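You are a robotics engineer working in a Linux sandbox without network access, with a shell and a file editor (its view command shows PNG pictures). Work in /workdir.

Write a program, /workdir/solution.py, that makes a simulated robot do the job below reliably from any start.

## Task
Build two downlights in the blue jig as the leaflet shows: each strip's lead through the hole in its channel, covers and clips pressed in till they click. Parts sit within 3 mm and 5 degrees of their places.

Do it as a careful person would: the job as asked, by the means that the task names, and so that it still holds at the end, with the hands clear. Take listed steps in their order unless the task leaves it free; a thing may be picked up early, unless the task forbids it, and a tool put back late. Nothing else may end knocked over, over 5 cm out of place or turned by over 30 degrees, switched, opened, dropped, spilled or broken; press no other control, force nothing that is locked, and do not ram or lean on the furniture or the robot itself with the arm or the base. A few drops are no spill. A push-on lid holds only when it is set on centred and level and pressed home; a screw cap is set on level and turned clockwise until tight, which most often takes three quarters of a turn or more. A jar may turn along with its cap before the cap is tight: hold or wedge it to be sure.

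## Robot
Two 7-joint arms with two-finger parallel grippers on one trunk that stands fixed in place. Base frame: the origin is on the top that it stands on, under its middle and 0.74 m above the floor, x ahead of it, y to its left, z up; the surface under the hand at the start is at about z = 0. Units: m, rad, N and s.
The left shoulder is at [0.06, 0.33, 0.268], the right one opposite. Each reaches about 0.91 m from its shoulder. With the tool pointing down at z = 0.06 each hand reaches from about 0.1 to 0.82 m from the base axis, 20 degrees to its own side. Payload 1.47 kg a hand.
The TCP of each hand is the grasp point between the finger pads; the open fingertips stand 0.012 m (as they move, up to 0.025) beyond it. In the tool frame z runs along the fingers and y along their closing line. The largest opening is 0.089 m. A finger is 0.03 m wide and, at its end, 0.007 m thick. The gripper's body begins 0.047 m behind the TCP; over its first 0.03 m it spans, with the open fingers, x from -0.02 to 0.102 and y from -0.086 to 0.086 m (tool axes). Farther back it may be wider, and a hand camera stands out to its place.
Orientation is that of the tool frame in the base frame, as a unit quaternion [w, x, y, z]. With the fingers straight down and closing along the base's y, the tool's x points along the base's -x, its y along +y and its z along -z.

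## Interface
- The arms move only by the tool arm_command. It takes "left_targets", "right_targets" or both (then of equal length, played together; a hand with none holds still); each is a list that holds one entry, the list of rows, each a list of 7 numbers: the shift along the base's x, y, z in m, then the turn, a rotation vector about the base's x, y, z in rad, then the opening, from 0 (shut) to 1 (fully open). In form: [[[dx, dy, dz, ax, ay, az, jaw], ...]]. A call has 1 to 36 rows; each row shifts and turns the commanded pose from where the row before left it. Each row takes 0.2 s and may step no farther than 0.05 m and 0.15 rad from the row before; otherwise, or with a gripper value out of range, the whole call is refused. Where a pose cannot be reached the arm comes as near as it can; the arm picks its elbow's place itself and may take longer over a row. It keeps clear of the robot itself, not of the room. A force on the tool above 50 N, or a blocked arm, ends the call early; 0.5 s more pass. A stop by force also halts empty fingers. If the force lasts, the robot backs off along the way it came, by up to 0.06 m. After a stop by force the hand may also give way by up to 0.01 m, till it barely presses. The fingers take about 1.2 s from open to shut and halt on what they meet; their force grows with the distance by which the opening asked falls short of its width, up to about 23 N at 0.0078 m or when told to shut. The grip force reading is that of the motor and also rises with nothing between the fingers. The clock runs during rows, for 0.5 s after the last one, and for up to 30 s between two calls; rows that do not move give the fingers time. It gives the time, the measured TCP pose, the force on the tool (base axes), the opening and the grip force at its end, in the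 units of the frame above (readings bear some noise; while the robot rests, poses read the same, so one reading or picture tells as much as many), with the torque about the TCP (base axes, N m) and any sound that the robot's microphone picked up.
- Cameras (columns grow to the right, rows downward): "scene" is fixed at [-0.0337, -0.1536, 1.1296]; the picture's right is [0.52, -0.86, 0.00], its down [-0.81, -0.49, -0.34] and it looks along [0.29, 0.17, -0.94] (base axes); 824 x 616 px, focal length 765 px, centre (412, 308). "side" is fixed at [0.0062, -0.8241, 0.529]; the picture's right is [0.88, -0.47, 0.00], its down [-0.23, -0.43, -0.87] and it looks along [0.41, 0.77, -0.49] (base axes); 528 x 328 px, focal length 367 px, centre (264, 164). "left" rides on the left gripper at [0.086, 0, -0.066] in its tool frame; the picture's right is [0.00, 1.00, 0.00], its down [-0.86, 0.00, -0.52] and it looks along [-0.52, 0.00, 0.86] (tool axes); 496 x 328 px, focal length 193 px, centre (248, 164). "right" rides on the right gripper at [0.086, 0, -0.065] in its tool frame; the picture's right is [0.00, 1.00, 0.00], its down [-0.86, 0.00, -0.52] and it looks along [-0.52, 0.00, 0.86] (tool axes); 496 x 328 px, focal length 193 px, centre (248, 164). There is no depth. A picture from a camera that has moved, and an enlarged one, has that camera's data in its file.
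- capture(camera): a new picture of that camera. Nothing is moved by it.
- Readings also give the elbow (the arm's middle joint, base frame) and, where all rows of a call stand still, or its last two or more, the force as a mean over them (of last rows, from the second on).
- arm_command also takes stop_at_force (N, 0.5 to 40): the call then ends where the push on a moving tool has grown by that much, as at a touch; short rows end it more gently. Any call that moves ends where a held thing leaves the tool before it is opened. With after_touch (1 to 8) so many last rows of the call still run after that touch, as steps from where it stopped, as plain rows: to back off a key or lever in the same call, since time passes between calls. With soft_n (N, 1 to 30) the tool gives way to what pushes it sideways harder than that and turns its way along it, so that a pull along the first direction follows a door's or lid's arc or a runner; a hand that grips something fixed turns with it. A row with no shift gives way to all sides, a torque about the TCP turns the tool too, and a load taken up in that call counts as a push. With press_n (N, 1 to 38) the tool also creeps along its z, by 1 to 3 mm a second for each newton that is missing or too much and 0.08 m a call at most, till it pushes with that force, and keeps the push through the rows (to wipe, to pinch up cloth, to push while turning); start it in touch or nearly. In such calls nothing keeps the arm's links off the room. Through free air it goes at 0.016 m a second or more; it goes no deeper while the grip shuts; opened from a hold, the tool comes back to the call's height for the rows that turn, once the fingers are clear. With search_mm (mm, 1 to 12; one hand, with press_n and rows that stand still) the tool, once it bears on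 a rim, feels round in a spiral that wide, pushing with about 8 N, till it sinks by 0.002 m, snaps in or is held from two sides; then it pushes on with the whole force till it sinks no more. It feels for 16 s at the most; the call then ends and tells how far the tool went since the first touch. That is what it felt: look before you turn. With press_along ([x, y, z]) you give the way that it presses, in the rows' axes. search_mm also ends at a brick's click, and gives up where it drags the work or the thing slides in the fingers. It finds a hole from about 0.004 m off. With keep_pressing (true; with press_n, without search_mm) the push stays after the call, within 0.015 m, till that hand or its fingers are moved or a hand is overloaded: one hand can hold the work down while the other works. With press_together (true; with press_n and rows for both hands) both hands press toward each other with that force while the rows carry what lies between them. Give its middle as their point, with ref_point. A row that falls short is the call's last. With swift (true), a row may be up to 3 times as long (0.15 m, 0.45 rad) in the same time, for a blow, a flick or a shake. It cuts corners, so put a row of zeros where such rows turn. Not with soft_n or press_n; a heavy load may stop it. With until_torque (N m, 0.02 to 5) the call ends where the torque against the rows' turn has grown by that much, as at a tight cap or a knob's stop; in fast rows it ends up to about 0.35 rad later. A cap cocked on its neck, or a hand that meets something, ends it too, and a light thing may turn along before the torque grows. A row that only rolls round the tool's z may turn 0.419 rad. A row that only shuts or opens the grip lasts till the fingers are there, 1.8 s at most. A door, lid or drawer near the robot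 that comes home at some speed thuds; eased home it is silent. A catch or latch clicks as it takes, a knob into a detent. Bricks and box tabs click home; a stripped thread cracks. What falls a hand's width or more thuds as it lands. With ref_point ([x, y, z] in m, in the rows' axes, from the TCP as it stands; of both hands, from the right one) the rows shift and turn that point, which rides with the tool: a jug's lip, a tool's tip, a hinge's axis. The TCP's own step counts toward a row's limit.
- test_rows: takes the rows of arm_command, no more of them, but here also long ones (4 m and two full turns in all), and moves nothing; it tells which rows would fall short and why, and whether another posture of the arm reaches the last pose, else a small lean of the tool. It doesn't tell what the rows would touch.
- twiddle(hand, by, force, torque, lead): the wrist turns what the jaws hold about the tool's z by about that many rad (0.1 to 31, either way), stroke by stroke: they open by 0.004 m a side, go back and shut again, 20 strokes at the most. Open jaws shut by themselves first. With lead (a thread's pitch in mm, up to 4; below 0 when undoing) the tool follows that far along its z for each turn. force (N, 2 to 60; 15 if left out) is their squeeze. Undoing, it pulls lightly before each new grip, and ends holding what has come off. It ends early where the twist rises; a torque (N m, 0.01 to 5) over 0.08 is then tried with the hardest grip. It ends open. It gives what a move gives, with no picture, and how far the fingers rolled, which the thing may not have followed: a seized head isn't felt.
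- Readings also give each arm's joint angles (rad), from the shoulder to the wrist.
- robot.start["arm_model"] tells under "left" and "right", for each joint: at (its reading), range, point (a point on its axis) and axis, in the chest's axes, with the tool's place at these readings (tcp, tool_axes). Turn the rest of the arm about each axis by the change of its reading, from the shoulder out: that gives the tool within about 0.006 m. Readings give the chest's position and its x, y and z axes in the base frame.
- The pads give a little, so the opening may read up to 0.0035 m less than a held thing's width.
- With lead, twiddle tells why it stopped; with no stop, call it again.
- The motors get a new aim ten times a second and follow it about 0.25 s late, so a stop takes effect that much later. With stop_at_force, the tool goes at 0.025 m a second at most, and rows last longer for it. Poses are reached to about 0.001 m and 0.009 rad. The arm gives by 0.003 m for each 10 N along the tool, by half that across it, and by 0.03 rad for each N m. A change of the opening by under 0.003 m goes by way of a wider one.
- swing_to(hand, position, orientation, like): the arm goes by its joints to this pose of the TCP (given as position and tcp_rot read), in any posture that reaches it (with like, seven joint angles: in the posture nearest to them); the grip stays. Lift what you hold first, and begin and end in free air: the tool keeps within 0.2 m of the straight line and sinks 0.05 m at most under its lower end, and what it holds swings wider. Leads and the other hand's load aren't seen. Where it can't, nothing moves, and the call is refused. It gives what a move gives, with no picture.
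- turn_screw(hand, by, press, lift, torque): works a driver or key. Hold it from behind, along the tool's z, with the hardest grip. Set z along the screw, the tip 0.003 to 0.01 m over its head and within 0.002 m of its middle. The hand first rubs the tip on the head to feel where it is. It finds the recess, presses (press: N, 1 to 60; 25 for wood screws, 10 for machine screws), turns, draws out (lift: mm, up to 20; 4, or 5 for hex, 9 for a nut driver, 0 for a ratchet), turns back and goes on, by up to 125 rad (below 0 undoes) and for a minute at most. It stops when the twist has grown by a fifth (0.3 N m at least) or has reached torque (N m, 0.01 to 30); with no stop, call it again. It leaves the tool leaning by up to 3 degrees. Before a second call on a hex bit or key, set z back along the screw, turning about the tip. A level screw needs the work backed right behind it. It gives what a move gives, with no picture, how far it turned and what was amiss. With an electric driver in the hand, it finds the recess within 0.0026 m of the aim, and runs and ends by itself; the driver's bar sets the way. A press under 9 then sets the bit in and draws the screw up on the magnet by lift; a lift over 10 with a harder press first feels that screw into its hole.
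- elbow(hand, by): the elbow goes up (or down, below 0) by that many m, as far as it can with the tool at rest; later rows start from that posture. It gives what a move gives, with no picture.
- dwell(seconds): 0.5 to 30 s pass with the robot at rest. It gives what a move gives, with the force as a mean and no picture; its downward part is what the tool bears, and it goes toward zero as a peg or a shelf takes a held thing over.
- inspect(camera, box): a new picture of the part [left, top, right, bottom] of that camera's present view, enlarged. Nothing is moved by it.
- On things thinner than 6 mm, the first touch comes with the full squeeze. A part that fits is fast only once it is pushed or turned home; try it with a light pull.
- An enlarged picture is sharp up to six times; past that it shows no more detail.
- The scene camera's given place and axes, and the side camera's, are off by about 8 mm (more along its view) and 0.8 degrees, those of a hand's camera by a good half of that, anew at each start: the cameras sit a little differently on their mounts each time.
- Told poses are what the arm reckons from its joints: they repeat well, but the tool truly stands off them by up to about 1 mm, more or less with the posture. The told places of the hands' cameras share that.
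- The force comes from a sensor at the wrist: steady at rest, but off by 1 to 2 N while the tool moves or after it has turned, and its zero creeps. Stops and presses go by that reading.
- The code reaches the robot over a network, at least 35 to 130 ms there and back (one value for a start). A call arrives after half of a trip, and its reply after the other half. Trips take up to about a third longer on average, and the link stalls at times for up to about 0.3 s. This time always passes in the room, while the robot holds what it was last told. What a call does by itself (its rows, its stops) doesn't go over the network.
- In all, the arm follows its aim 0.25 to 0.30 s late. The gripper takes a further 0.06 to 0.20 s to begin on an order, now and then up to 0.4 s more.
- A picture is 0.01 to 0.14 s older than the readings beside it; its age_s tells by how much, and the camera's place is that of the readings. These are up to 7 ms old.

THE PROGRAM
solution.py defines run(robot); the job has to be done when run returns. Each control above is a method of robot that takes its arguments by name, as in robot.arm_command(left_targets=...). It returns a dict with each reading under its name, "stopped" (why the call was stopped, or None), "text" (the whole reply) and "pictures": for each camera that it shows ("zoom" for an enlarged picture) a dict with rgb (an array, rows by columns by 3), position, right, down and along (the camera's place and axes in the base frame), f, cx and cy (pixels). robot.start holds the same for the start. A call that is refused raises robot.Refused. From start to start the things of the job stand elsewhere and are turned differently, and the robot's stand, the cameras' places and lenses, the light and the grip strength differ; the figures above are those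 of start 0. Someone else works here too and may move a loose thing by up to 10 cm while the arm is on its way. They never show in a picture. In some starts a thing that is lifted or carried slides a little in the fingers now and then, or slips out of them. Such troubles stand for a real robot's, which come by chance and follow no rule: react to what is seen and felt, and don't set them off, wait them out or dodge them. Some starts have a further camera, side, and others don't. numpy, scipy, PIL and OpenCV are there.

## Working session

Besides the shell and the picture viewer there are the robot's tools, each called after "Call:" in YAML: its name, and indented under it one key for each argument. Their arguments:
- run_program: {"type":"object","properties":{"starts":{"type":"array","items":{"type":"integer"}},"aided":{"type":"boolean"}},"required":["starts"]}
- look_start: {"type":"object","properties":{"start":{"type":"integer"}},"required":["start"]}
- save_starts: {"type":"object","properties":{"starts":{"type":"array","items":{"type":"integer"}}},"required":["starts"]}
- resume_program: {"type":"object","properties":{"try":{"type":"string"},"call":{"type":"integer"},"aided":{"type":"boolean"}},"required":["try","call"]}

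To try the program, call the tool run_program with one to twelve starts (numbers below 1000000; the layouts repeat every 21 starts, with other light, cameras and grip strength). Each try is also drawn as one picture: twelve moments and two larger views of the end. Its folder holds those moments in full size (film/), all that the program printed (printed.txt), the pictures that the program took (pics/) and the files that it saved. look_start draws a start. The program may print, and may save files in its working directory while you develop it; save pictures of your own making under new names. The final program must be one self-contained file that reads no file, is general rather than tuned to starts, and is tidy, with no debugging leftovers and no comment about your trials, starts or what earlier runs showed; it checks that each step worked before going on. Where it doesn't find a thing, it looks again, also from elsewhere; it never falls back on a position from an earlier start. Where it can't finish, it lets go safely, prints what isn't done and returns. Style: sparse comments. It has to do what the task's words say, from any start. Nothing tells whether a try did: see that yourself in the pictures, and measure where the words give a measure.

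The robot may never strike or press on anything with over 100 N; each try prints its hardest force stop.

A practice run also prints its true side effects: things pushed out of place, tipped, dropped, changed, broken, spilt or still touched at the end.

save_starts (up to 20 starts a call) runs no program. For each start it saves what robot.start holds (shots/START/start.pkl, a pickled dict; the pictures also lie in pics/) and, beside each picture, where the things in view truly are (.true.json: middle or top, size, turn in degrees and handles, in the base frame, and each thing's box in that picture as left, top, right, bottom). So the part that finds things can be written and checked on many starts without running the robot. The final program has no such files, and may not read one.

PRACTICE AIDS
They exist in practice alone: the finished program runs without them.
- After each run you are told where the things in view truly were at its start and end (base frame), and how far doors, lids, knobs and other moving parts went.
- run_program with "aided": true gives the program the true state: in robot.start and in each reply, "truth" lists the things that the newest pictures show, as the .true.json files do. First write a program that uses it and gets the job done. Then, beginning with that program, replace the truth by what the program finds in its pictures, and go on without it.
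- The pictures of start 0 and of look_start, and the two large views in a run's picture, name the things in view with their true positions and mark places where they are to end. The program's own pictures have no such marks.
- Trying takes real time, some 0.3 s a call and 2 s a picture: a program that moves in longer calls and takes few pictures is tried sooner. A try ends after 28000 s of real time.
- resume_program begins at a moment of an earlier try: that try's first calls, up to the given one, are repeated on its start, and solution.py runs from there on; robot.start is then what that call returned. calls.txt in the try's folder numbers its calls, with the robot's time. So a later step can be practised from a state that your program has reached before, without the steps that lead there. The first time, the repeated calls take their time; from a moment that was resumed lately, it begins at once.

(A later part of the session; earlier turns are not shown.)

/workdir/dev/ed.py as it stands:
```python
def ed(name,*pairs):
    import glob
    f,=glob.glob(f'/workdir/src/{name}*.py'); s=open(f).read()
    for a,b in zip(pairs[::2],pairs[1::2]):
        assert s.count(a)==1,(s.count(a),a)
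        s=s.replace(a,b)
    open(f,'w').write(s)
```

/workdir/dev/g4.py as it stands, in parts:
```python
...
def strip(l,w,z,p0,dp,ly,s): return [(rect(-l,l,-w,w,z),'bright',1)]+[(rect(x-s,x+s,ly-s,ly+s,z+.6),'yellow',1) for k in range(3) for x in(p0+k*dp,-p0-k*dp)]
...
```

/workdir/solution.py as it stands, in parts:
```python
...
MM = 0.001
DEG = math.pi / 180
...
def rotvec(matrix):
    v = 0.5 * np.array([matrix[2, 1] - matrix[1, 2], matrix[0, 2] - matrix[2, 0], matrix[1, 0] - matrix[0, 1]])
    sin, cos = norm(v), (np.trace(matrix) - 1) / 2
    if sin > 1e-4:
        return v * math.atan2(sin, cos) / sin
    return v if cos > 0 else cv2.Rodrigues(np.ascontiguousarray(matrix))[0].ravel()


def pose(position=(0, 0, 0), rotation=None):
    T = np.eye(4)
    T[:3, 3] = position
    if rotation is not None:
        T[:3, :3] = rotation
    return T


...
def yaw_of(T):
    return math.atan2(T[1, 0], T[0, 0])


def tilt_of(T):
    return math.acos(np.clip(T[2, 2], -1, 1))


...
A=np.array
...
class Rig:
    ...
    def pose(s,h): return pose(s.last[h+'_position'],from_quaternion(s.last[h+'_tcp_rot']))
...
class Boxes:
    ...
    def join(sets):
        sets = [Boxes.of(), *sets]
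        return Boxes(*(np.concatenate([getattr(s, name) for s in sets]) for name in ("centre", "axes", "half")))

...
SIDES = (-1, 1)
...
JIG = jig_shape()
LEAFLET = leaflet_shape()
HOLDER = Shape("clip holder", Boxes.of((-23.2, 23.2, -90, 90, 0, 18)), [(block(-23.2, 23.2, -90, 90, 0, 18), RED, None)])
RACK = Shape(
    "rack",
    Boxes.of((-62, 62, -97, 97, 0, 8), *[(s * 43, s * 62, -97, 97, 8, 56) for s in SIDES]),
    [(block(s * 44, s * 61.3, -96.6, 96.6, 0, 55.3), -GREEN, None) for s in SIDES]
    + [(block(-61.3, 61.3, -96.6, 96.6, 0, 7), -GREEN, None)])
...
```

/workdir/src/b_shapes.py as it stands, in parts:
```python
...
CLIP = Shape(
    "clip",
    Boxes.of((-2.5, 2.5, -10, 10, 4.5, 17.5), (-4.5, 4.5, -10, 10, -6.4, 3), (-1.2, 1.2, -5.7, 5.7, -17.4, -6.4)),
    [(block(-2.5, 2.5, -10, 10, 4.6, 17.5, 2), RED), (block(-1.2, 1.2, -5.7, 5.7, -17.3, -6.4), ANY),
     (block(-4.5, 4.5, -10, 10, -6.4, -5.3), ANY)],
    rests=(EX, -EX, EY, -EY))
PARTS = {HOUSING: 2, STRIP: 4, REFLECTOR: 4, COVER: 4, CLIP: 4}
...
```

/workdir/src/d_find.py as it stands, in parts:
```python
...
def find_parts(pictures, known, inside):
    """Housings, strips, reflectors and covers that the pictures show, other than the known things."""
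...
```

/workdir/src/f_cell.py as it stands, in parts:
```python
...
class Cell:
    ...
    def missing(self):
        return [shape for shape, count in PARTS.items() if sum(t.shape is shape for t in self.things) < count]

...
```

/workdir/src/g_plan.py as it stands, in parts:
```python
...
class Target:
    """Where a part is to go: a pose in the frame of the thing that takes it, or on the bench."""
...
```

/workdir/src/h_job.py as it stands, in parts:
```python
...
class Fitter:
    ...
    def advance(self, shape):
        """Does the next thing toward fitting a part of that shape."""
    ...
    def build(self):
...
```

```bash
cd /workdir && cat > /tmp/e.py <<'E'
import sys; sys.path.insert(0,'dev')
from ed import ed
ed('g_',"[(-3.2, 0, z, 0.1 * abs(z - 8)) for z in (4, 8, 12)], (-20, -30, -40, -50), 0, 9, 0)","[(-3.2, 0, z, 0.1 * abs(z - 4)) for z in (0, 4, 8, 12)], (-55, -62, -48, -69), 0, 9, 0)",
"goal[2, 2] > -0.4","goal[2, 2] > -0.3")
ed('h_',"                try:\n                    self.advance(shape)","                DEBUG(\"checkpoint\", self)\n                try:\n                    self.advance(shape)",
"""            self.open_seats[shape] = [Target(base, pose(np.array(SEATS[shape]) * [s, s, 1] * MM))
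                                      for base in bases for s in SIDES]""","""            self.open_seats.setdefault(shape, [Target(base, pose(np.array(SEATS[shape]) * [s, s, 1] * MM))
                                               for base in bases for s in SIDES])""")
E
python3 /tmp/e.py
cat > dev/prelude.py <<'E'

# ================= dev only
import os, pickle, time, traceback, io
np.set_printoptions(precision=1, suppress=True, linewidth=200, legacy="1.25")
_LOG = None
_N = [0, 0, 0.0]
_SH = {s.name: s for s in (JIG, RACK, HOLDER, LEAFLET, *PARTS)}
def log(*a):
    print(f"[{_N[0]} {_N[2]:.0f}s]", *a, file=_LOG, flush=True)
def ps(T):
    return f"{T[:3,3]/MM} yaw {yaw_of(T)/DEG:.1f} tilt {tilt_of(T)/DEG:.1f}"
def ds(A, B):
    return f"d={(A-B)[:3,3]/MM} r={rotvec(A[:3,:3]@B[:3,:3].T)/DEG}"
class _P(pickle.Pickler):
    def persistent_id(s, o):
        if isinstance(o, Logged): return "robot"
        if isinstance(o, Shape) and o.name in _SH: return o.name
        if isinstance(o, type) and globals().get(o.__name__) is o: return "class " + o.__name__
def _dump(o, f):
    with open(f, "wb") as h: _P(h).dump(o)
def _load(f, robot=None):
    u = pickle.Unpickler(open(f, "rb"))
    u.persistent_load = lambda k: robot if k == "robot" else globals()[k[6:]] if k.startswith("class ") else _SH[k]
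    return u.load()
_CELL = [None]
def DEBUG(tag, *a):
    if tag in ("take", "load", "base", "placed", "seen"):
        thing, fit, picture = a[:3]
        _N[1] += 1
        extra = ""
        if tag == "load":
            R = a[3][:3, :3]
            extra = f"tool d={(fit.T-thing.T)[:3,3]@R/MM} r={rotvec(fit.T[:3,:3]@thing.T[:3,:3].T)@R/DEG}"
        log(f"{tag} #{_N[1]} {thing.shape.name} bel {fit.belief:.2f} sup {fit.support:.2f} n {fit.count}", extra or ds(fit.T, thing.T), "" if extra else ps(fit.T))
        _dump(dict(tag=tag, shape=thing.shape, guess=thing.T, T=fit.T, picture=picture, rest=a[3:], things=[t for t in _CELL[0].things if t is not thing]), f"d/{_N[1]}.pkl")
    elif tag == "plan":
        t, v = a
        log("PLAN", t.shape.name, ps(t.T), v.arm.name, f"cost {v.cost:.1f} width {v.grasp.width/MM:.0f} open {v.opening/MM:.0f} tooltilt {180-tilt_of(v.goal)/DEG:.0f} at {v.grasp.tool[:3,3]/MM}")
    elif tag == "explored":
        c = a[0]
        log("bench", c.low / MM, c.high / MM, [x.correction[:3, 3] / MM for x in c.arms], "missing", [s.name for s in c.missing()])
        for t in c.things: log("   ", t.shape.name, ps(t.T))
    elif tag == "checkpoint":
        _CELL[0] = a[0].cell
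        _dump((a[0], a[0].cell.robot.start), f"d/ck{_N[0]}.pkl")
    elif tag == "update":
        _N[1] += 1
        log(f"update #{_N[1]}", len(a[1]), "pictures")
        _dump(dict(things=a[0].things, low=a[0].low, high=a[0].high, pictures=a[1]), f"d/{_N[1]}.pkl")
    elif tag in _SH:
        pass
    else:
        log(tag, *a)
        if tag == "SETBACK": print(_N[0], str(a[0])[:70])
class Logged:
    def __init__(s, r): s.r, s.start, s.Refused = r, r.start, r.Refused
    def __getattr__(s, name):
        def f(**k):
            try: r = getattr(s.r, name)(**k)
            except s.Refused as e:
                log("  REFUSED", name, str(e)[:200]); _N[0] += REFUSED_COUNTS; raise
            _N[0] += 1
            _N[2] = r.get("time_s", _N[2])
            h = k.get("hand") or ("left" if "left_targets" in k else "right" if "right_targets" in k else None)
            heard = [l for l in r["text"].split("\n") if "sound" in l.lower() or "click" in l.lower() or "thud" in l.lower()]
            if h:
                o = {a: b for a, b in k.items() if a not in ("hand", "left_targets", "right_targets", "like", "orientation", "position")}
                if name == "arm_command":
                    R = np.array(k[h + "_targets"][0]); o["rows"] = f"{len(R)} {R.sum(0)[:3]/MM} jaw {R[-1,6]*88.9:.1f}"
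                log("  .", name[:5], h[0], o or "", np.array(r[h + "_position"]) / MM, "F", np.array(r[h + "_wrist_force"]), f"w {r[h+'_gripper_width']/MM:.1f}", ("STOP " + r["stopped"][:100]) if r["stopped"] else "")
            if heard: log("HEARD", heard, {a: b for a, b in r.items() if "sound" in a})
            return r
        return f
REFUSED_COUNTS = 1
_run = run
def run(robot):
    global _LOG, Cell, Fitter
    _LOG = open("log.txt", "w"); os.makedirs("d", exist_ok=True)
    robot = Logged(robot); t0 = time.time()
    try:
        if RESUME:
            now = robot.start
            fitter, robot.start = _load(RESUME, robot)
            _N[0] = int(RESUME.split("ck")[-1][:-4])
            fresh = Fitter(Cell(robot))
            for old, new in [(fitter, fresh), (fitter.cell, fresh.cell), *zip(fitter.cell.arms, fresh.cell.arms)]:
                for k, v in vars(new).items(): vars(old).setdefault(k, v)
            _CELL[0] = fitter.cell
            Cell.explore = lambda s: None
            if EXPERIMENT: return EXPERIMENT(fitter)
            _C, _F = Cell, Fitter
            def Cell(r):
                global Cell
                Cell = _C; return fitter.cell
            def Fitter(c):
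                global Fitter
                Fitter = _F; return fitter
        _run(robot)
    except Exception:
        log(traceback.format_exc()); print(traceback.format_exc()[-300:])
    finally:
        log("END real", round(time.time() - t0), "cpu", round(time.process_time()))
EXPERIMENT = None
E
cat > build.py <<'E'
"""build.py final | dev [checkpoint.pkl [experiment.py]]"""
import glob,sys,os
s=''.join(open(f).read() for f in sorted(glob.glob('/workdir/src/*.py')))
if sys.argv[1]=='final':
    s=''.join(l for l in s.splitlines(True) if not l.strip().startswith('DEBUG('))
    assert 'DEBUG' not in s
else:
    s+=open('/workdir/dev/prelude.py').read()+f"RESUME = {os.path.abspath(sys.argv[2]) if len(sys.argv)>2 and sys.argv[2] else None!r}\n"
    if len(sys.argv)>3: s+=open(sys.argv[3]).read()
compile(s,'solution.py','exec'); open('/workdir/solution.py','w').write(s); print(len(s.splitlines()),'lines')
E
python3 - <<'E'
import sys; sys.path.insert(0,'/workdir/dev')
from ed import ed
ed('f_',"        self.things += find_parts(","        DEBUG(\"update\", self, pictures)\n        self.things += find_parts(")
E
timeout 560 python3 dev/fake.py 2>&1 | tail -40 | cut -c1-400
```

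```text
0 21 s 96 stR0.0>aside stL3.6w2 stR0.7>aside clR1.2>aside clL2.0w20>aside hoL0.1 hoL0.5 stR0.1 stL0.1 stL0.2 stL3.6w15>aside stL0.0 reL0.1 reR0.1 reL0.2 reR0.9 coL0.1 coR0.1 coR0.1 coR1.0 clR0.3 clR0.5 clL1.1w20>aside clL1.0w20>aside clL1.0w20>aside clL1.0w20>aside clL1.0w20>aside clL1.0w20>aside clL1.0w20>aside clL1.0w20>aside clL1.0w20>aside clL1.0w20>aside
2 35 s 94 stL0.0>aside clL2.3w20>aside hoL0.0 hoR0.1 stL0.0 stL0.0 stL0.1 stL0.1 reL0.0 reR0.1 reR0.1 reR0.5 coR0.0 coR0.0 coR0.1 coR2.1 clL0.4 clR3.1w20>aside clL1.0w20>aside clL0.4>aside clR1.0w20>aside clL0.4>aside clR1.0w20>aside clL0.4>aside clR1.0w20>aside clL0.4>aside clR1.0w20>aside clL0.4>aside
4 14 s 72 stR0.0>aside clR2.2w20>aside hoL0.0 hoL0.1 stL0.0 stL0.1 stL0.1 stL0.8 reL0.0 reL0.1 reR0.8 reL0.8 coR0.0 coR0.0 coR0.1 coR2.5 clL3.5w20>aside clL0.7 clL1.1w20>aside clL1.0w20>aside clL1.0w20>aside clL1.0w20>aside clL1.0w20>aside clL1.0w20>aside clL1.0w20>aside clL1.0w20>aside clL1.0w20>aside clL1.0w20>aside
5 26 s 82 stL0.1>aside clL8.7w35>aside hoL0.1 hoL0.6 stL0.0 stL0.0 stL0.0 stL4.0w7 stR0.7 reL0.1 reL0.1 reR0.4 reL1.5 coR0.0 coR0.0 coR0.1 coL0.1 clR1.1w20>aside clL0.4 clL2.0w20>aside clL1.3w20>aside clL3.8w20>aside clL0.6 clR1.1w20>aside clL0.4 clR1.0w20>aside clR1.0w20>aside clR1.0w20>aside clR1.0w20>aside
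6 29 s 93 stR0.0>aside clL4.9w20>aside clR2.4w20>aside hoL0.1 hoL0.3 stL0.0 stL0.0 stR0.0 stL2.6 reR0.8 reR0.8 reL0.9 reR1.0 coL0.0 coR0.0 coR0.0 coR0.1 clL0.4 clR1.2w20>aside clL0.7 clR4.7w35 clL0.7>aside clL1.0w20>aside clR0.5 clR0.4>aside clR0.4>aside clR0.4>aside clR0.4>aside clR0.4>aside clR0.4>aside
7 4 s 17 coR0.1>aside clR2.3>aside hoL0.1 hoL0.1 stL0.0 stL0.0 stL0.1 no strip can be taken
9 26 s 90 stL0.0>aside clR1.8w20>aside hoL0.1 hoL0.6 stL0.0 stL0.1 stL1.2 stL4.0w7 stR0.7 reL0.1 reR0.1 reL0.6 reR0.8 coR0.0 coR0.1 coR0.1 coR1.0 clR0.6 clL0.8 clL1.5w20>aside clL2.1w20>aside clR1.1w20>aside clR0.4>aside clL0.4>aside clR0.4>aside clL0.4>aside clR0.4>aside clL0.4>aside clR0.4>aside
11 8 s 49 stR0.0>aside hoL0.2 hoR0.9 stL0.0 stR0.1 stL0.9 stL2.6w2 stR0.9 reR0.0 reL0.1 reR0.4 reR0.9 coR0.0 coR0.0 coR0.0 coR0.0 clL0.5 the left arm found no way
   ROW FAIL [-0.5389 -0.9709  0.0826  2.9142  0.0737  1.1977 -1.4363]
   ROW FAIL [-0.5389 -0.9709  0.0826  2.9142  0.0737  1.1977 -1.4363]
12 13 s 84 stR0.1>aside stR0.1>aside clR4.6w35>aside hoL0.4 hoL0.7 stL0.0 stL0.0 stR0.1 stL0.1 reR0.5 reR1.0 reR2.8 reR4.2 coR0.0 coR0.0 coR0.1 coR0.1 clR1.0w20>aside clL1.2w20>aside clR1.1w20>aside clR1.1w20>aside clL1.0w20>aside clR1.1w20>aside clR1.1w20>aside clL1.0w20>aside clR1.1w20>aside clR1.1w20>aside clL1.0w20>aside clR1.1w20>aside
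15 28 s 83 stR0.1>aside stL4.2w2 stR0.7>aside clL2.2>aside hoL0.0 hoL0.0 stR0.0 stL0.1 stL0.1 stL0.1 reL0.1 reR0.1 reR0.8 reR0.9 coR0.0 coR0.0 coR0.1 coR0.1 clL0.5 clL0.5 clR1.1w20>aside clL1.8w20>aside clR1.0w20>aside clR1.0w20>aside clR1.0w20>aside clR1.0w20>aside clR1.0w20>aside clR1.0w20>aside clR1.0w20>aside clR1.0w20>aside
16 12 s 46 hoL0.0 hoL0.6 stL0.1 stL1.1 stL1.2 stL2.5w2 stR0.7 reL0.1 reR0.9 reR1.0 reR1.6 coR0.0 coR0.0 coR0.1 coR0.1 clL0.3 clR1.8 the right arm found no way
17 6 s 27 clR10.0w35>aside clR1.8w20>aside clL7.3w35>aside clL7.3w35>aside clL7.3w35>aside clL7.3w35>aside clL7.3w35>aside clL7.3w35>aside clL7.3w35>aside clL7.3w35>aside clL7.3w35>aside clL7.3w35>aside
```

```bash
cd /workdir && cat > /tmp/x1.py <<'E'
_D=DEBUG; _S=[0,0]
def DEBUG(tag,*a):
    _D(tag,*a)
    if tag=='SETBACK':
        _S[0]+=1
        if _S[0]>=3: raise RuntimeError('enough')
    if tag=='checkpoint' and CLIP in a[0].open_seats:
        _S[1]+=1
        if _S[1]>2: raise RuntimeError('enough')
E
python3 build.py dev "" /tmp/x1.py
```

```text
1845 lines
```

Call:
run_program:
  starts: [2,4,37]

```text
start 2: the program ran to its end; ended at 522 s after 471 calls; force stops 0; side effects: none; picture: runs/006_start2/film.png
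truly, at the start (base frame, m): downlight housing middle [0.267, 0.263, 0.024], turned -2.0 degrees; wired led strip middle [0.587, 0.294, 0.02], turned -103.0 degrees; channel reflector middle [0.126, -0.054, 0.011], turned 125.0 degrees; wired led strip middle [0.49, 0.329, 0.034], turned 0.0 degrees; channel reflector middle [0.211, -0.183, 0.011], turned 13.0 degrees; downlight housing middle [0.316, 0.471, 0.024], turned -133.0 degrees; wired led strip middle [0.526, 0.459, 0.02], turned -84.0 degrees; channel reflector middle [0.325, -0.292, 0.011], turned -38.0 degrees; wired led strip middle [0.345, 0.115, 0.03], turned -65.0 degrees; channel reflector middle [0.436, -0.461, 0.011], turned -149.0 degrees; channel cover middle [0.439, -0.153, 0.007], turned -2.0 degrees; spring clip middle [0.434, -0.059, 0.005], turned 178.0 degrees; channel cover middle [0.181, -0.4, 0.007], turned 175.0 degrees; spring clip middle [0.309, -0.204, 0.005], turned -173.0 degrees; channel cover middle [0.465, -0.256, 0.007], turned 107.0 degrees; spring clip middle [0.422, 0.062, 0.011], turned -174.0 degrees
truly, at the end (base frame, m): downlight housing middle [0.331, -0.045, 0.054], turned 0.0 degrees; wired led strip middle [0.33, -0.071, 0.036], turned -180.0 degrees; channel reflector middle [0.129, 0.036, 0.013], turned 79.0 degrees; wired led strip middle [0.331, 0.11, 0.036], turned 0.0 degrees; channel reflector middle [0.331, -0.07, 0.067], turned 0.0 degrees; downlight housing middle [0.331, 0.085, 0.054], turned 180.0 degrees; wired led strip middle [0.331, -0.019, 0.036], turned 180.0 degrees; channel reflector middle [0.331, -0.019, 0.067], turned 0.0 degrees; wired led strip middle [0.33, 0.059, 0.036], turned 1.0 degrees; channel reflector middle [0.331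, 0.059, 0.067], turned 180.0 degrees; channel cover middle [0.439, -0.153, 0.007], turned -2.0 degrees; spring clip middle [0.434, -0.059, 0.005], turned 178.0 degrees; channel cover middle [0.181, -0.4, 0.007], turned 175.0 degrees; spring clip middle [0.309, -0.204, 0.005], turned -173.0 degrees; channel cover middle [0.465, -0.256, 0.007], turned 107.0 degrees; spring clip middle [0.422, 0.062, 0.011], turned -174.0 degrees
276 the left arm found no way
442 no room for the fingers at the reflector
471 the reflector is not where it was seen
ter(cell).build()
    ~~~~~~~~~~~~~~~~~~^^
  File "solution.py", line 1724, in build
    DEBUG("SETBACK", setback)
    ~~~~~^^^^^^^^^^^^^^^^^^^^
  File "solution.py", line 1842, in DEBUG
    if _S[0]>=3: raise RuntimeError('enough')
                 ^^^^^^^^^^^^^^^^^^^^^^^^^^^^
RuntimeError: enough

start 4: the program ran to its end; ended at 443 s after 460 calls; force stops 0; side effects: dl mirror2 is still touched; picture: runs/006_start4/film.png
truly, at the start (base frame, m): downlight housing middle [0.305, 0.395, 0.024], turned 1.0 degrees; wired led strip middle [0.437, 0.609, 0.02], turned -61.0 degrees; channel reflector middle [0.134, 0.166, 0.011], turned 78.0 degrees; wired led strip middle [0.4, 0.31, 0.02], turned -168.0 degrees; channel reflector middle [0.197, -0.097, 0.011], turned 1.0 degrees; downlight housing middle [0.208, 0.559, 0.024], turned -81.0 degrees; wired led strip middle [0.49, 0.431, 0.034], turned 0.0 degrees; channel reflector middle [0.181, -0.253, 0.011], turned 81.0 degrees; wired led strip middle [0.305, 0.19, 0.03], turned 39.0 degrees; channel reflector middle [0.297, -0.25, 0.011], turned -58.0 degrees; channel cover middle [0.417, -0.001, 0.007], turned 30.0 degrees; spring clip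 middle [0.625, 0.47, 0.005], turned 138.0 degrees; channel cover middle [0.42, -0.093, 0.007], turned 1.0 degrees; spring clip middle [0.491, 0.065, 0.005], turned 173.0 degrees; channel cover middle [0.456, -0.161, 0.007], turned -1.0 degrees; spring clip middle [0.514, 0.163, 0.005], turned -76.0 degrees
truly, at the end (base frame, m): downlight housing middle [0.33, 0.235, 0.054], turned 0.0 degrees; wired led strip middle [0.331, 0.13, 0.036], turned -180.0 degrees; channel reflector middle [0.134, 0.166, 0.011], turned 78.0 degrees; wired led strip middle [0.331, 0.078, 0.036], turned 180.0 degrees; channel reflector middle [0.331, 0.261, 0.067], turned 0.0 degrees; downlight housing middle [0.33, 0.104, 0.054], turned 180.0 degrees; wired led strip middle [0.331, 0.209, 0.036], turned 0.0 degrees; channel reflector middle [0.427, 0.055, 0.857], turned 128.0 degrees; wired led strip middle [0.33, 0.261, 0.036], turned 0.0 degrees; channel reflector middle [0.331, 0.209, 0.067], turned 0.0 degrees; channel cover middle [0.417, -0.001, 0.007], turned 30.0 degrees; spring clip middle [0.625, 0.47, 0.005], turned 138.0 degrees; channel cover middle [0.42, -0.093, 0.007], turned 1.0 degrees; spring clip middle [0.38, -0.358, 0.005], turned -44.0 degrees; channel cover middle [0.456, -0.161, 0.007], turned -1.0 degrees; spring clip middle [0.514, 0.163, 0.005], turned -76.0 degrees
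343 the right arm found no way
406 no reflector can be taken
460 no reflector can be taken
ter(cell).build()
    ~~~~~~~~~~~~~~~~~~^^
  File "solution.py", line 1724, in build
    DEBUG("SETBACK", setback)
    ~~~~~^^^^^^^^^^^^^^^^^^^^
  File "solution.py", line 1842, in DEBUG
    if _S[0]>=3: raise RuntimeError('enough')
                 ^^^^^^^^^^^^^^^^^^^^^^^^^^^^
RuntimeError: enough

start 37: the program ran to its end; ended at 444 s after 422 calls; force stops 0; side effects: none; picture: runs/006_start37/film.png
truly, at the start (base frame, m): downlight housing middle [0.351, 0.326, 0.024], turned -3.0 degrees; wired led strip middle [0.395, 0.531, 0.02], turned 163.0 degrees; channel reflector middle [0.291, -0.11, 0.011], turned 9.0 degrees; wired led strip middle [0.609, 0.35, 0.02], turned -74.0 degrees; channel reflector middle [0.263, -0.196, 0.011], turned 7.0 degrees; downlight housing middle [0.158, 0.516, 0.024], turned -78.0 degrees; wired led strip middle [0.206, 0.146, 0.005], turned 94.0 degrees; channel reflector middle [0.199, -0.266, 0.011], turned 7.0 degrees; wired led strip middle [0.545, 0.471, 0.02], turned -131.0 degrees; channel reflector middle [0.19, -0.394, 0.011], turned 72.0 degrees; channel cover middle [0.449, -0.108, 0.007], turned -4.0 degrees; spring clip middle [0.433, -0.011, 0.005], turned 66.0 degrees; channel cover middle [0.426, -0.175, 0.007], turned -3.0 degrees; spring clip middle [0.455, 0.216, 0.005], turned -89.0 degrees; channel cover middle [0.426, -0.255, 0.007], turned -4.0 degrees; spring clip middle [0.204, 0.002, 0.005], turned 83.0 degrees
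truly, at the end (base frame, m): downlight housing middle [0.33, 0.135, 0.054], turned 0.0 degrees; wired led strip middle [0.331, 0.16, 0.036], turned 180.0 degrees; channel reflector middle [0.291, -0.112, 0.011], turned 9.0 degrees; wired led strip middle [0.331, 0.03, 0.036], turned 180.0 degrees; channel reflector middle [0.263, -0.196, 0.011], turned 7.0 degrees; downlight housing middle [0.331, 0.004, 0.054], turned 180.0 degrees; wired led strip middle [0.321, -0.102, 0.015], turned -50.0 degrees; channel reflector middle [0.199, -0.266, 0.011], turned 7.0 degrees; wired led strip middle [0.331, 0.108, 0.036], turned 180.0 degrees; channel reflector middle [0.19, -0.394, 0.011], turned 72.0 degrees; channel cover middle [0.45, -0.108, 0.007], turned -4.0 degrees; spring clip middle [0.433, -0.011, 0.005], turned 66.0 degrees; channel cover middle [0.426, -0.175, 0.007], turned -3.0 degrees; spring clip middle [0.455, 0.216, 0.005], turned -89.0 degrees; channel cover middle [0.426, -0.255, 0.007], turned -4.0 degrees; spring clip middle [0.204, 0.002, 0.005], turned 83.0 degrees
234 the strip is not where it was seen
326 no strip can be taken
422 no strip can be taken
ter(cell).build()
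    ~~~~~~~~~~~~~~~~~~^^
  File "solution.py", line 1724, in build
    DEBUG("SETBACK", setback)
    ~~~~~^^^^^^^^^^^^^^^^^^^^
  File "solution.py", line 1842, in DEBUG
    if _S[0]>=3: raise RuntimeError('enough')
                 ^^^^^^^^^^^^^^^^^^^^^^^^^^^^
RuntimeError: enough
```

```bash
cd /workdir; tail -1 runs/006_start2/log.txt; grep -n "" runs/006_start2/log.txt | sed -n '/bench/,$p' | cut -d: -f2- | sed -n '1,1p;27,125p' | cut -c1-210
```

```text
[471 522s] END real 723 cpu 19
[108 102s] bench [-107.2 -595.1] [736. 628.] [array([-5. , -1.3,  2.8]), array([-3.9, -1.6, -3.8])] missing []
[109 108s]   . swing l  [344.8 114.1 174. ] F [ 0.1 -0.1 -1.4] w 88.7 
[111 110s]   . arm_c l {'rows': '1 [0. 0. 0.] jaw 29.0'} [344.7 113.8 174. ] F [ 0.2 -0.2 -1.6] w 29.3 
[112 110s] take #2 strip bel 0.97 sup 0.96 n 137 d=[ 0.8 -0.  -0. ] r=[-0.  -0.  -0.1] [345.8 113.9  49.6] yaw 115.5 tilt 0.0
[113 112s]   . arm_c l {'rows': '7 [  1.1   0.1 -87.3] jaw 29.0'} [345.5 113.9  86.1] F [ 0.1 -0.4 -1.7] w 29.3 
[114 112s] take #3 strip bel 0.96 sup 0.93 n 137 d=[-0.4 -0.1  0. ] r=[-0.9  0.7  0. ] [345.4 113.8  49.6] yaw 115.5 tilt 1.2
[115 114s]   . arm_c l {'rows': '3 [0.1 0.2 0.6] jaw 29.0'} [345.5 114.1  86.2] F [ 0.2  0.  -1.4] w 29.3 
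[116 115s]   . arm_c l {'stop_at_force': 4, 'rows': '4 [  0.1   0.  -17.5] jaw 29.0'} [346.  113.9  69.3] F [-0.3 -0.2  0.2] w 29.3 
[117 116s]   . arm_c l {'rows': '1 [0. 0. 0.] jaw 0.0'} [346.  114.1  69. ] F [-0.2 -0.2  0.1] w 14.8 
[118 118s]   . arm_c l {'rows': '3 [-0.4  0.  14.7] jaw 0.0'} [345.4 114.6  84.1] F [-0.3 -0.1  0. ] w 14.8 
[119 120s]   . arm_c l {'rows': '7 [-0.5 -0.7 89.6] jaw 0.0'} [345.2 113.4 173.6] F [-0.2 -0.5 -0.3] w 14.8 
[120 120s] load #4 strip bel 0.90 sup 0.87 n 127 tool d=[-0.6  0.7  1. ] r=[ 0.6 -0.5 -0.2] 
[121 121s]   . swing l  [490.3 230.7 174.3] F [-0.2 -0.5 -0.7] w 14.8 
[123 122s] load #5 strip bel 0.97 sup 0.95 n 114 tool d=[-1.   0.5 -0.2] r=[ 0.3 -0.1 -0.1] 
[123 122s] base #6 rack bel 0.58 sup 0.38 n 91 d=[ 0.7 -0.5  0. ] r=[0. 0. 0.] [490.4 300.8  -0. ] yaw 0.2 tilt 0.0
[124 124s]   . arm_c l {'rows': '5 [  1.6   0.9 -54.8] jaw 0.0'} [491.4 231.3 119.6] F [ 0.  -0.4 -0.3] w 14.8 
[125 124s] load #7 strip bel 0.97 sup 0.94 n 120 tool d=[ 0.2 -0.  -0. ] r=[ 0.3  0.  -0. ] 
[125 124s] base #8 rack bel 0.57 sup 0.37 n 52 d=[ 0.8  0.  -0. ] r=[-0. -0. -0.] [490.5 301.3  -0. ] yaw 0.1 tilt 0.0
[126 126s]   . arm_c l {'rows': '3 [-0.3 -0.5 -0.2] jaw 0.0'} [491.5 230.5 119.4] F [ 0.  -0.4 -0.5] w 14.8 
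[127 130s]   . arm_c l {'stop_at_force': 4, 'rows': '16 [ -0.4   0.3 -47. ] jaw 0.0'} [491.6 230.7  76.9] F [-0.1  0.1  0.8] w 14.8 STOP stopped in row 16 (left hand): the force on the tool changed by as much a
[127 130s] touch [ 0.6 -0.2  3.5] 6.938893903907228e-15
[128 130s]   . arm_c l {'rows': '1 [0. 0. 0.] jaw 29.0'} [491.6 230.7  76.9] F [-0.2  0.   0.1] w 28.9 
[129 133s]   . arm_c l {'rows': '7 [-1.3 -0.5 97.7] jaw 29.0'} [489.9 230.  174.4] F [-0.5 -0.1  0.2] w 28.9 
[130 133s] placed #9 strip bel 0.96 sup 0.93 n 106 d=[0.8 0.5 1. ] r=[-15.9  -0.7  -0.1] [490.7 229.8  54.6] yaw -179.8 tilt 15.9
[130 133s] PLAN housing [315.8 470.   -0. ] yaw 47.5 tilt 0.0 left cost 0.0 width 20 open 34 tooltilt 0 at [ 0.   0.  62.1]
[131 137s]   . swing l  [315.7 469.9 177.1] F [-0.1  0.1  0.4] w 28.9 
[133 139s]   . arm_c l {'rows': '1 [0. 0. 0.] jaw 34.0'} [316.7 470.3 177.3] F [ 0.  -0.1  0.3] w 34.0 
[134 139s] take #10 housing bel 1.00 sup 1.00 n 311 d=[0.7 0.5 0. ] r=[ 0. -0. -0.] [316.5 470.5   0. ] yaw 47.5 tilt 0.0
[135 141s]   . arm_c l {'rows': '7 [ -0.2   0.2 -92.2] jaw 34.0'} [316.2 469.9  85.4] F [0.  0.2 0.3] w 33.6 
[136 141s] take #11 housing bel 0.98 sup 0.97 n 256 d=[ 0.5 -0.2 -0. ] r=[ 0.  0. -0.] [317.  470.3  -0. ] yaw 47.5 tilt 0.0
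[137 142s]   . arm_c l {'rows': '3 [ 0.8  0.4 -0.3] jaw 34.0'} [317.3 469.9  84.9] F [-0.1  0.1  0.4] w 33.6 
[138 144s]   . arm_c l {'stop_at_force': 4, 'rows': '5 [ -0.3   0.4 -22.8] jaw 34.0'} [316.8 470.3  62.2] F [ 0.  -0.1  0.1] w 33.6 
[139 145s]   . arm_c l {'rows': '1 [0. 0. 0.] jaw 0.0'} [316.8 470.3  62.1] F [-1.1 -0.7  1.5] w 19.9 
[140 147s]   . arm_c l {'rows': '3 [ 0.2 -0.  15. ] jaw 0.0'} [316.8 470.6  76.5] F [ 0.1  0.1 -2.1] w 19.9 
[141 149s]   . arm_c l {'rows': '8 [ -1.   -0.6 100.6] jaw 0.0'} [315.7 469.6 177.8] F [-0.1  0.1 -1.4] w 19.9 
[142 149s] load #12 housing bel 0.92 sup 0.95 n 231 tool d=[-0.1  0.5  0.2] r=[ 0.3 -0.2 -0.2] 
[143 151s]   . swing l  [330.5  83.8 177.1] F [-0.3 -0.1 -1.7] w 19.9 
[145 152s] load #13 housing bel 0.99 sup 1.00 n 240 tool d=[ 0.7  0.4 -0. ] r=[-0.1 -0.1 -0.1] 
[145 152s] base #14 jig bel 0.57 sup 0.91 n 94 d=[ 0.1  0.3 -0. ] r=[0.  0.  0.1] [330.5  18.9  -0. ] yaw 0.2 tilt 0.0
[146 154s]   . arm_c l {'rows': '6 [ -1.7   1.  -67.1] jaw 0.0'} [329.1  85.4 109.8] F [-0.1 -0.1 -2. ] w 19.9 
[147 154s] load #15 housing bel 1.00 sup 0.99 n 238 tool d=[ 0.1  0.2 -0.2] r=[-0.   0.1  0. ] 
[147 154s] base #16 jig bel 0.88 sup 0.94 n 78 d=[0.1 0.1 0. ] r=[-0.   0.  -0.2] [330.6  19.    0. ] yaw 0.0 tilt 0.0
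[148 156s]   . arm_c l {'rows': '3 [ 0.5 -0.1  0.3] jaw 0.0'} [329.2  85.3 110. ] F [ 0.  -0.1 -2. ] w 19.9 
[149 158s]   . arm_c l {'stop_at_force': 4, 'rows': '7 [  0.4  -0.  -18.9] jaw 0.0'} [330.1  84.9  92.1] F [-0.4 -0.3 -1.4] w 19.9 STOP stopped in row 7 (left hand): the force on the tool changed by as much as 
[149 158s] touch [ 0.6 -0.4  0. ] 0.0
[150 159s]   . arm_c l {'rows': '1 [0. 0. 0.] jaw 34.0'} [330.2  84.9  92.1] F [-0.2  0.   0. ] w 34.4 
[151 161s]   . arm_c l {'rows': '7 [-0.  -0.4 85.2] jaw 34.0'} [330.4  84.4 177.3] F [-0.3 -0.1  0.1] w 34.4 
[152 161s] placed #17 housing bel 0.99 sup 1.00 n 301 d=[ 0.7 -0.5  0.3] r=[-0.  -0.1  0.1] [331.3  83.5  30.3] yaw 0.1 tilt 0.1
[152 161s] PLAN housing [267.  261.6  -0. ] yaw 177.9 tilt 0.0 right cost 0.1 width 20 open 34 tooltilt 0 at [ 0.   0.  62.1]
[153 165s]   . swing l  [305.  501.  360.5] F [-0.4  0.2  0.1] w 34.4 
[155 168s]   . swing r  [ 456.7 -241.2  279.6] F [-0.6 -0.5 -0.6] w 88.7 
[156 170s]   . swing r  [265.7 261.8 176.3] F [-0.8 -0.3 -0.8] w 88.7 
[158 173s]   . arm_c r {'rows': '1 [0. 0. 0.] jaw 34.0'} [266.7 261.5 177. ] F [-0.7 -0.3 -0.5] w 33.6 
[159 173s] take #18 housing bel 1.00 sup 1.00 n 319 d=[0.1 1.2 0. ] r=[-0.  -0.  -0.2] [267.1 262.7   0. ] yaw 177.7 tilt 0.0
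[160 175s]   . arm_c r {'rows': '7 [  0.4   1.2 -91.9] jaw 34.0'} [267.9 262.5  85. ] F [-0.7 -0.5 -0.5] w 33.6 
[161 175s] take #19 housing bel 0.98 sup 0.97 n 266 d=[ 0.2 -0.1  0. ] r=[-0. -0. -0.] [267.3 262.6   0. ] yaw 177.7 tilt 0.0
[162 176s]   . arm_c r {'rows': '3 [-0.6  0.1  0.1] jaw 34.0'} [266.5 262.7  85. ] F [-0.8 -0.5 -0.7] w 33.6 
[163 178s]   . arm_c r {'stop_at_force': 4, 'rows': '5 [  0.8  -0.1 -22.9] jaw 34.0'} [267.3 262.7  61.6] F [0.1 0.1 0. ] w 33.6 
[164 179s]   . arm_c r {'rows': '1 [0. 0. 0.] jaw 0.0'} [267.4 262.7  61.9] F [ 0.2 -0.1  0.4] w 19.9 
[165 181s]   . arm_c r {'rows': '4 [-0.1 -0.1 15.2] jaw 0.0'} [267.7 262.9  77.4] F [ 0.   0.1 -1.7] w 19.9 
[166 183s]   . arm_c r {'rows': '7 [-0.7 -1.3 99.7] jaw 0.0'} [267.1 261.4 176.9] F [-0.1  0.1 -1.8] w 19.9 
[167 183s] load #20 housing bel 1.00 sup 1.00 n 237 tool d=[-0.7 -0.2 -0.2] r=[ 0.4 -0.4  0.1] 
[168 185s]   . swing r  [330.8 -46.2 176.8] F [-0.1  0.1 -1.6] w 19.9 
[170 186s] load #21 housing bel 0.98 sup 0.99 n 237 tool d=[ 0.1 -0.  -0.2] r=[ 0.  -0.1 -0. ] 
[170 186s] base #22 jig bel 0.33 sup 1.00 n 39 d=[-0.5  1.3  0. ] r=[-0.  -0.  -0.3] [330.1  20.3   0. ] yaw -0.3 tilt 0.0
[171 188s]   . arm_c r {'rows': '6 [ -1.1   1.3 -67.2] jaw 0.0'} [329.6 -44.8 109.8] F [ 0.   0.1 -1.7] w 19.9 
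[172 188s] load #23 housing bel 0.93 sup 0.95 n 237 tool d=[ 0.2 -0.3 -0.1] r=[-0.1  0.2 -0. ] 
[172 188s] base #24 jig bel 0.31 sup 0.94 n 32 d=[ 0.2 -0.1  0. ] r=[-0.  -0.   0.2] [330.3  20.2   0. ] yaw -0.1 tilt 0.0
[173 189s]   . arm_c r {'rows': '3 [ 0.6 -0.2 -0.2] jaw 0.0'} [330.2 -45.  109.3] F [-0.1  0.1 -1.7] w 19.9 
[174 192s]   . arm_c r {'stop_at_force': 4, 'rows': '7 [  0.    0.  -18.7] jaw 0.0'} [330.4 -45.1  92.1] F [ 0.   0.  -1.4] w 19.9 STOP stopped in row 7 (right hand): the force on the tool changed by as much as
[174 192s] touch [ 0.2 -0.1  0.5] 6.938893903907228e-15
[175 193s]   . arm_c r {'rows': '1 [0. 0. 0.] jaw 34.0'} [330.4 -45.   92.1] F [ 0.1 -0.1  0. ] w 33.6 
[176 195s]   . arm_c r {'rows': '7 [ 0.4 -0.8 84.8] jaw 34.0'} [330.8 -45.8 176.9] F [ 0.1 -0.1  0. ] w 33.6 
[177 195s] placed #25 housing bel 1.00 sup 1.00 n 300 d=[-0.1 -0.1  0.3] r=[0.  0.  0.4] [330.1 -44.9  30.3] yaw -179.7 tilt 0.1
[177 195s] PLAN strip [489.7 328.1  53.7] yaw 0.1 tilt 0.6 left cost 0.0 width 15 open 29 tooltilt 1 at [ 0.   0.  19.1]
[178 198s]   . swing r  [ 271.5 -541.8  360.3] F [ 0.4 -0.1  0.1] w 33.6 
[180 201s]   . swing l  [489.3 329.6 174.5] F [-0.5  0.  -0.2] w 34.4 
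[182 204s]   . arm_c l {'rows': '1 [0. 0. 0.] jaw 29.0'} [489.2 329.7 174.2] F [-0.4 -0.1 -0.1] w 29.3 
[183 204s] take #26 strip bel 0.89 sup 0.89 n 122 d=[2.1 0.2 2. ] r=[-0.7 -2.2  0.1] [491.8 328.3  55.6] yaw 0.2 tilt 2.6
[184 206s]   . arm_c l {'rows': '7 [  1.9  -0.7 -81.5] jaw 29.0'} [491.5 329.5  92.4] F [-0.4  0.   0.5] w 29.3 
[185 206s] take #27 strip bel 0.97 sup 0.94 n 102 d=[ 0. -0. -1.] r=[0.3 1.  0. ] [491.8 328.3  54.6] yaw 0.2 tilt 1.6
[186 207s]   . arm_c l {'rows': '3 [-0.1 -0.7 -0.7] jaw 29.0'} [491.6 328.7  91.6] F [-0.4  0.2  0. ] w 29.3 
[187 209s]   . arm_c l {'stop_at_force': 4, 'rows': '4 [ -0.2  -0.1 -17.9] jaw 29.0'} [491.9 328.9  73.2] F [-0.1 -0.3  0.3] w 29.3 
[188 210s]   . arm_c l {'rows': '1 [0. 0. 0.] jaw 0.0'} [491.7 329.1  73.2] F [ 0.1 -0.1 -0.1] w 14.8 
[189 212s]   . arm_c l {'rows': '4 [-0.3 -0.3 15.5] jaw 0.0'} [491.1 328.2  89.6] F [ 0.1 -0.2 -0.3] w 14.8 
[190 214s]   . arm_c l {'rows': '7 [-1.4  1.2 84.1] jaw 0.0'} [489.8 328.9 173.4] F [ 0.  -0.3 -0.4] w 14.8 
[191 214s] load #28 strip bel 0.97 sup 0.92 n 127 tool d=[-2.   1.2  1.2] r=[ 0.2 -1.  -0.2] 
[192 215s]   . swing l  [331.9 112.1 175.1] F [ 0.2 -0.3  0. ] w 14.8 
[194 216s] load #29 strip bel 0.89 sup 0.89 n 98 tool d=[-0.5 -0.1  0.1] r=[-0.1 -0.4  0.1] 
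[194 216s] base #30 housing bel 1.00 sup 1.00 n 195 d=[ 0.6 -0.1  0.3] r=[-0.  -0.   0.1] [331.1  83.8  30.3] yaw 0.1 tilt 0.0
[195 218s]   . arm_c l {'rows': '5 [  0.6  -1.3 -53. ] jaw 0.0'} [332.7 111.  121.8] F [-0.1 -0.2  0. ] w 14.8 
[196 218s] load #31 strip bel 0.95 sup 0.93 n 95 tool d=[ 0.9  0.2 -0.1] r=[-0.   0.5  0.1] 
[196 218s] base #32 housing bel 0.98 sup 0.95 n 223 d=[ 0.4 -0.3 -0.2] r=[ 0.  0. -0.] [331.6  83.5  30.1] yaw 0.1 tilt 0.0
[197 220s]   . arm_c l {'rows': '3 [ 0.  -0.1  0.1] jaw 0.0'} [332.7 111.  121.7] F [-0.2  0.  -0.2] w 14.8 
[198 221s]   . arm_c l {'stop_at_force': 4, 'rows': '6 [  0.   -0.1 -17.3] jaw 0.0'} [332.5 110.9 104.4] F [ 0.2 -0.5 -0.3] w 14.8 
[198 221s] touch [-0.3 -0.  28.5] 28.517317324840036
[199 222s]   . arm_c l {'rows': '1 [0. 0. 0.] jaw 29.0'} [332.5 110.9 104.4] F [ 0.4 -0.5 -0.2] w 28.9 
[200 224s]   . arm_c l {'rows': '6 [-0.3  0.3 70.5] jaw 29.0'} [332.3 110.9 175.1] F [-0.2 -0.2  0.1] w 28.9 
[201 224s] placed #33 strip bel 0.67 sup 0.64 n 132 d=[-1.2 -0.4 -1.6] r=[ 0.3  0.4 -0. ] [330.3 109.1  54. ] yaw 0.0 tilt 0.5
[201 224s] PLAN strip [489.9 229.3  53.6] yaw -179.9 tilt 0.0 left cost 0.0 width 15 open 29 tooltilt 0 at [ 0.   0.  19.1]
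```

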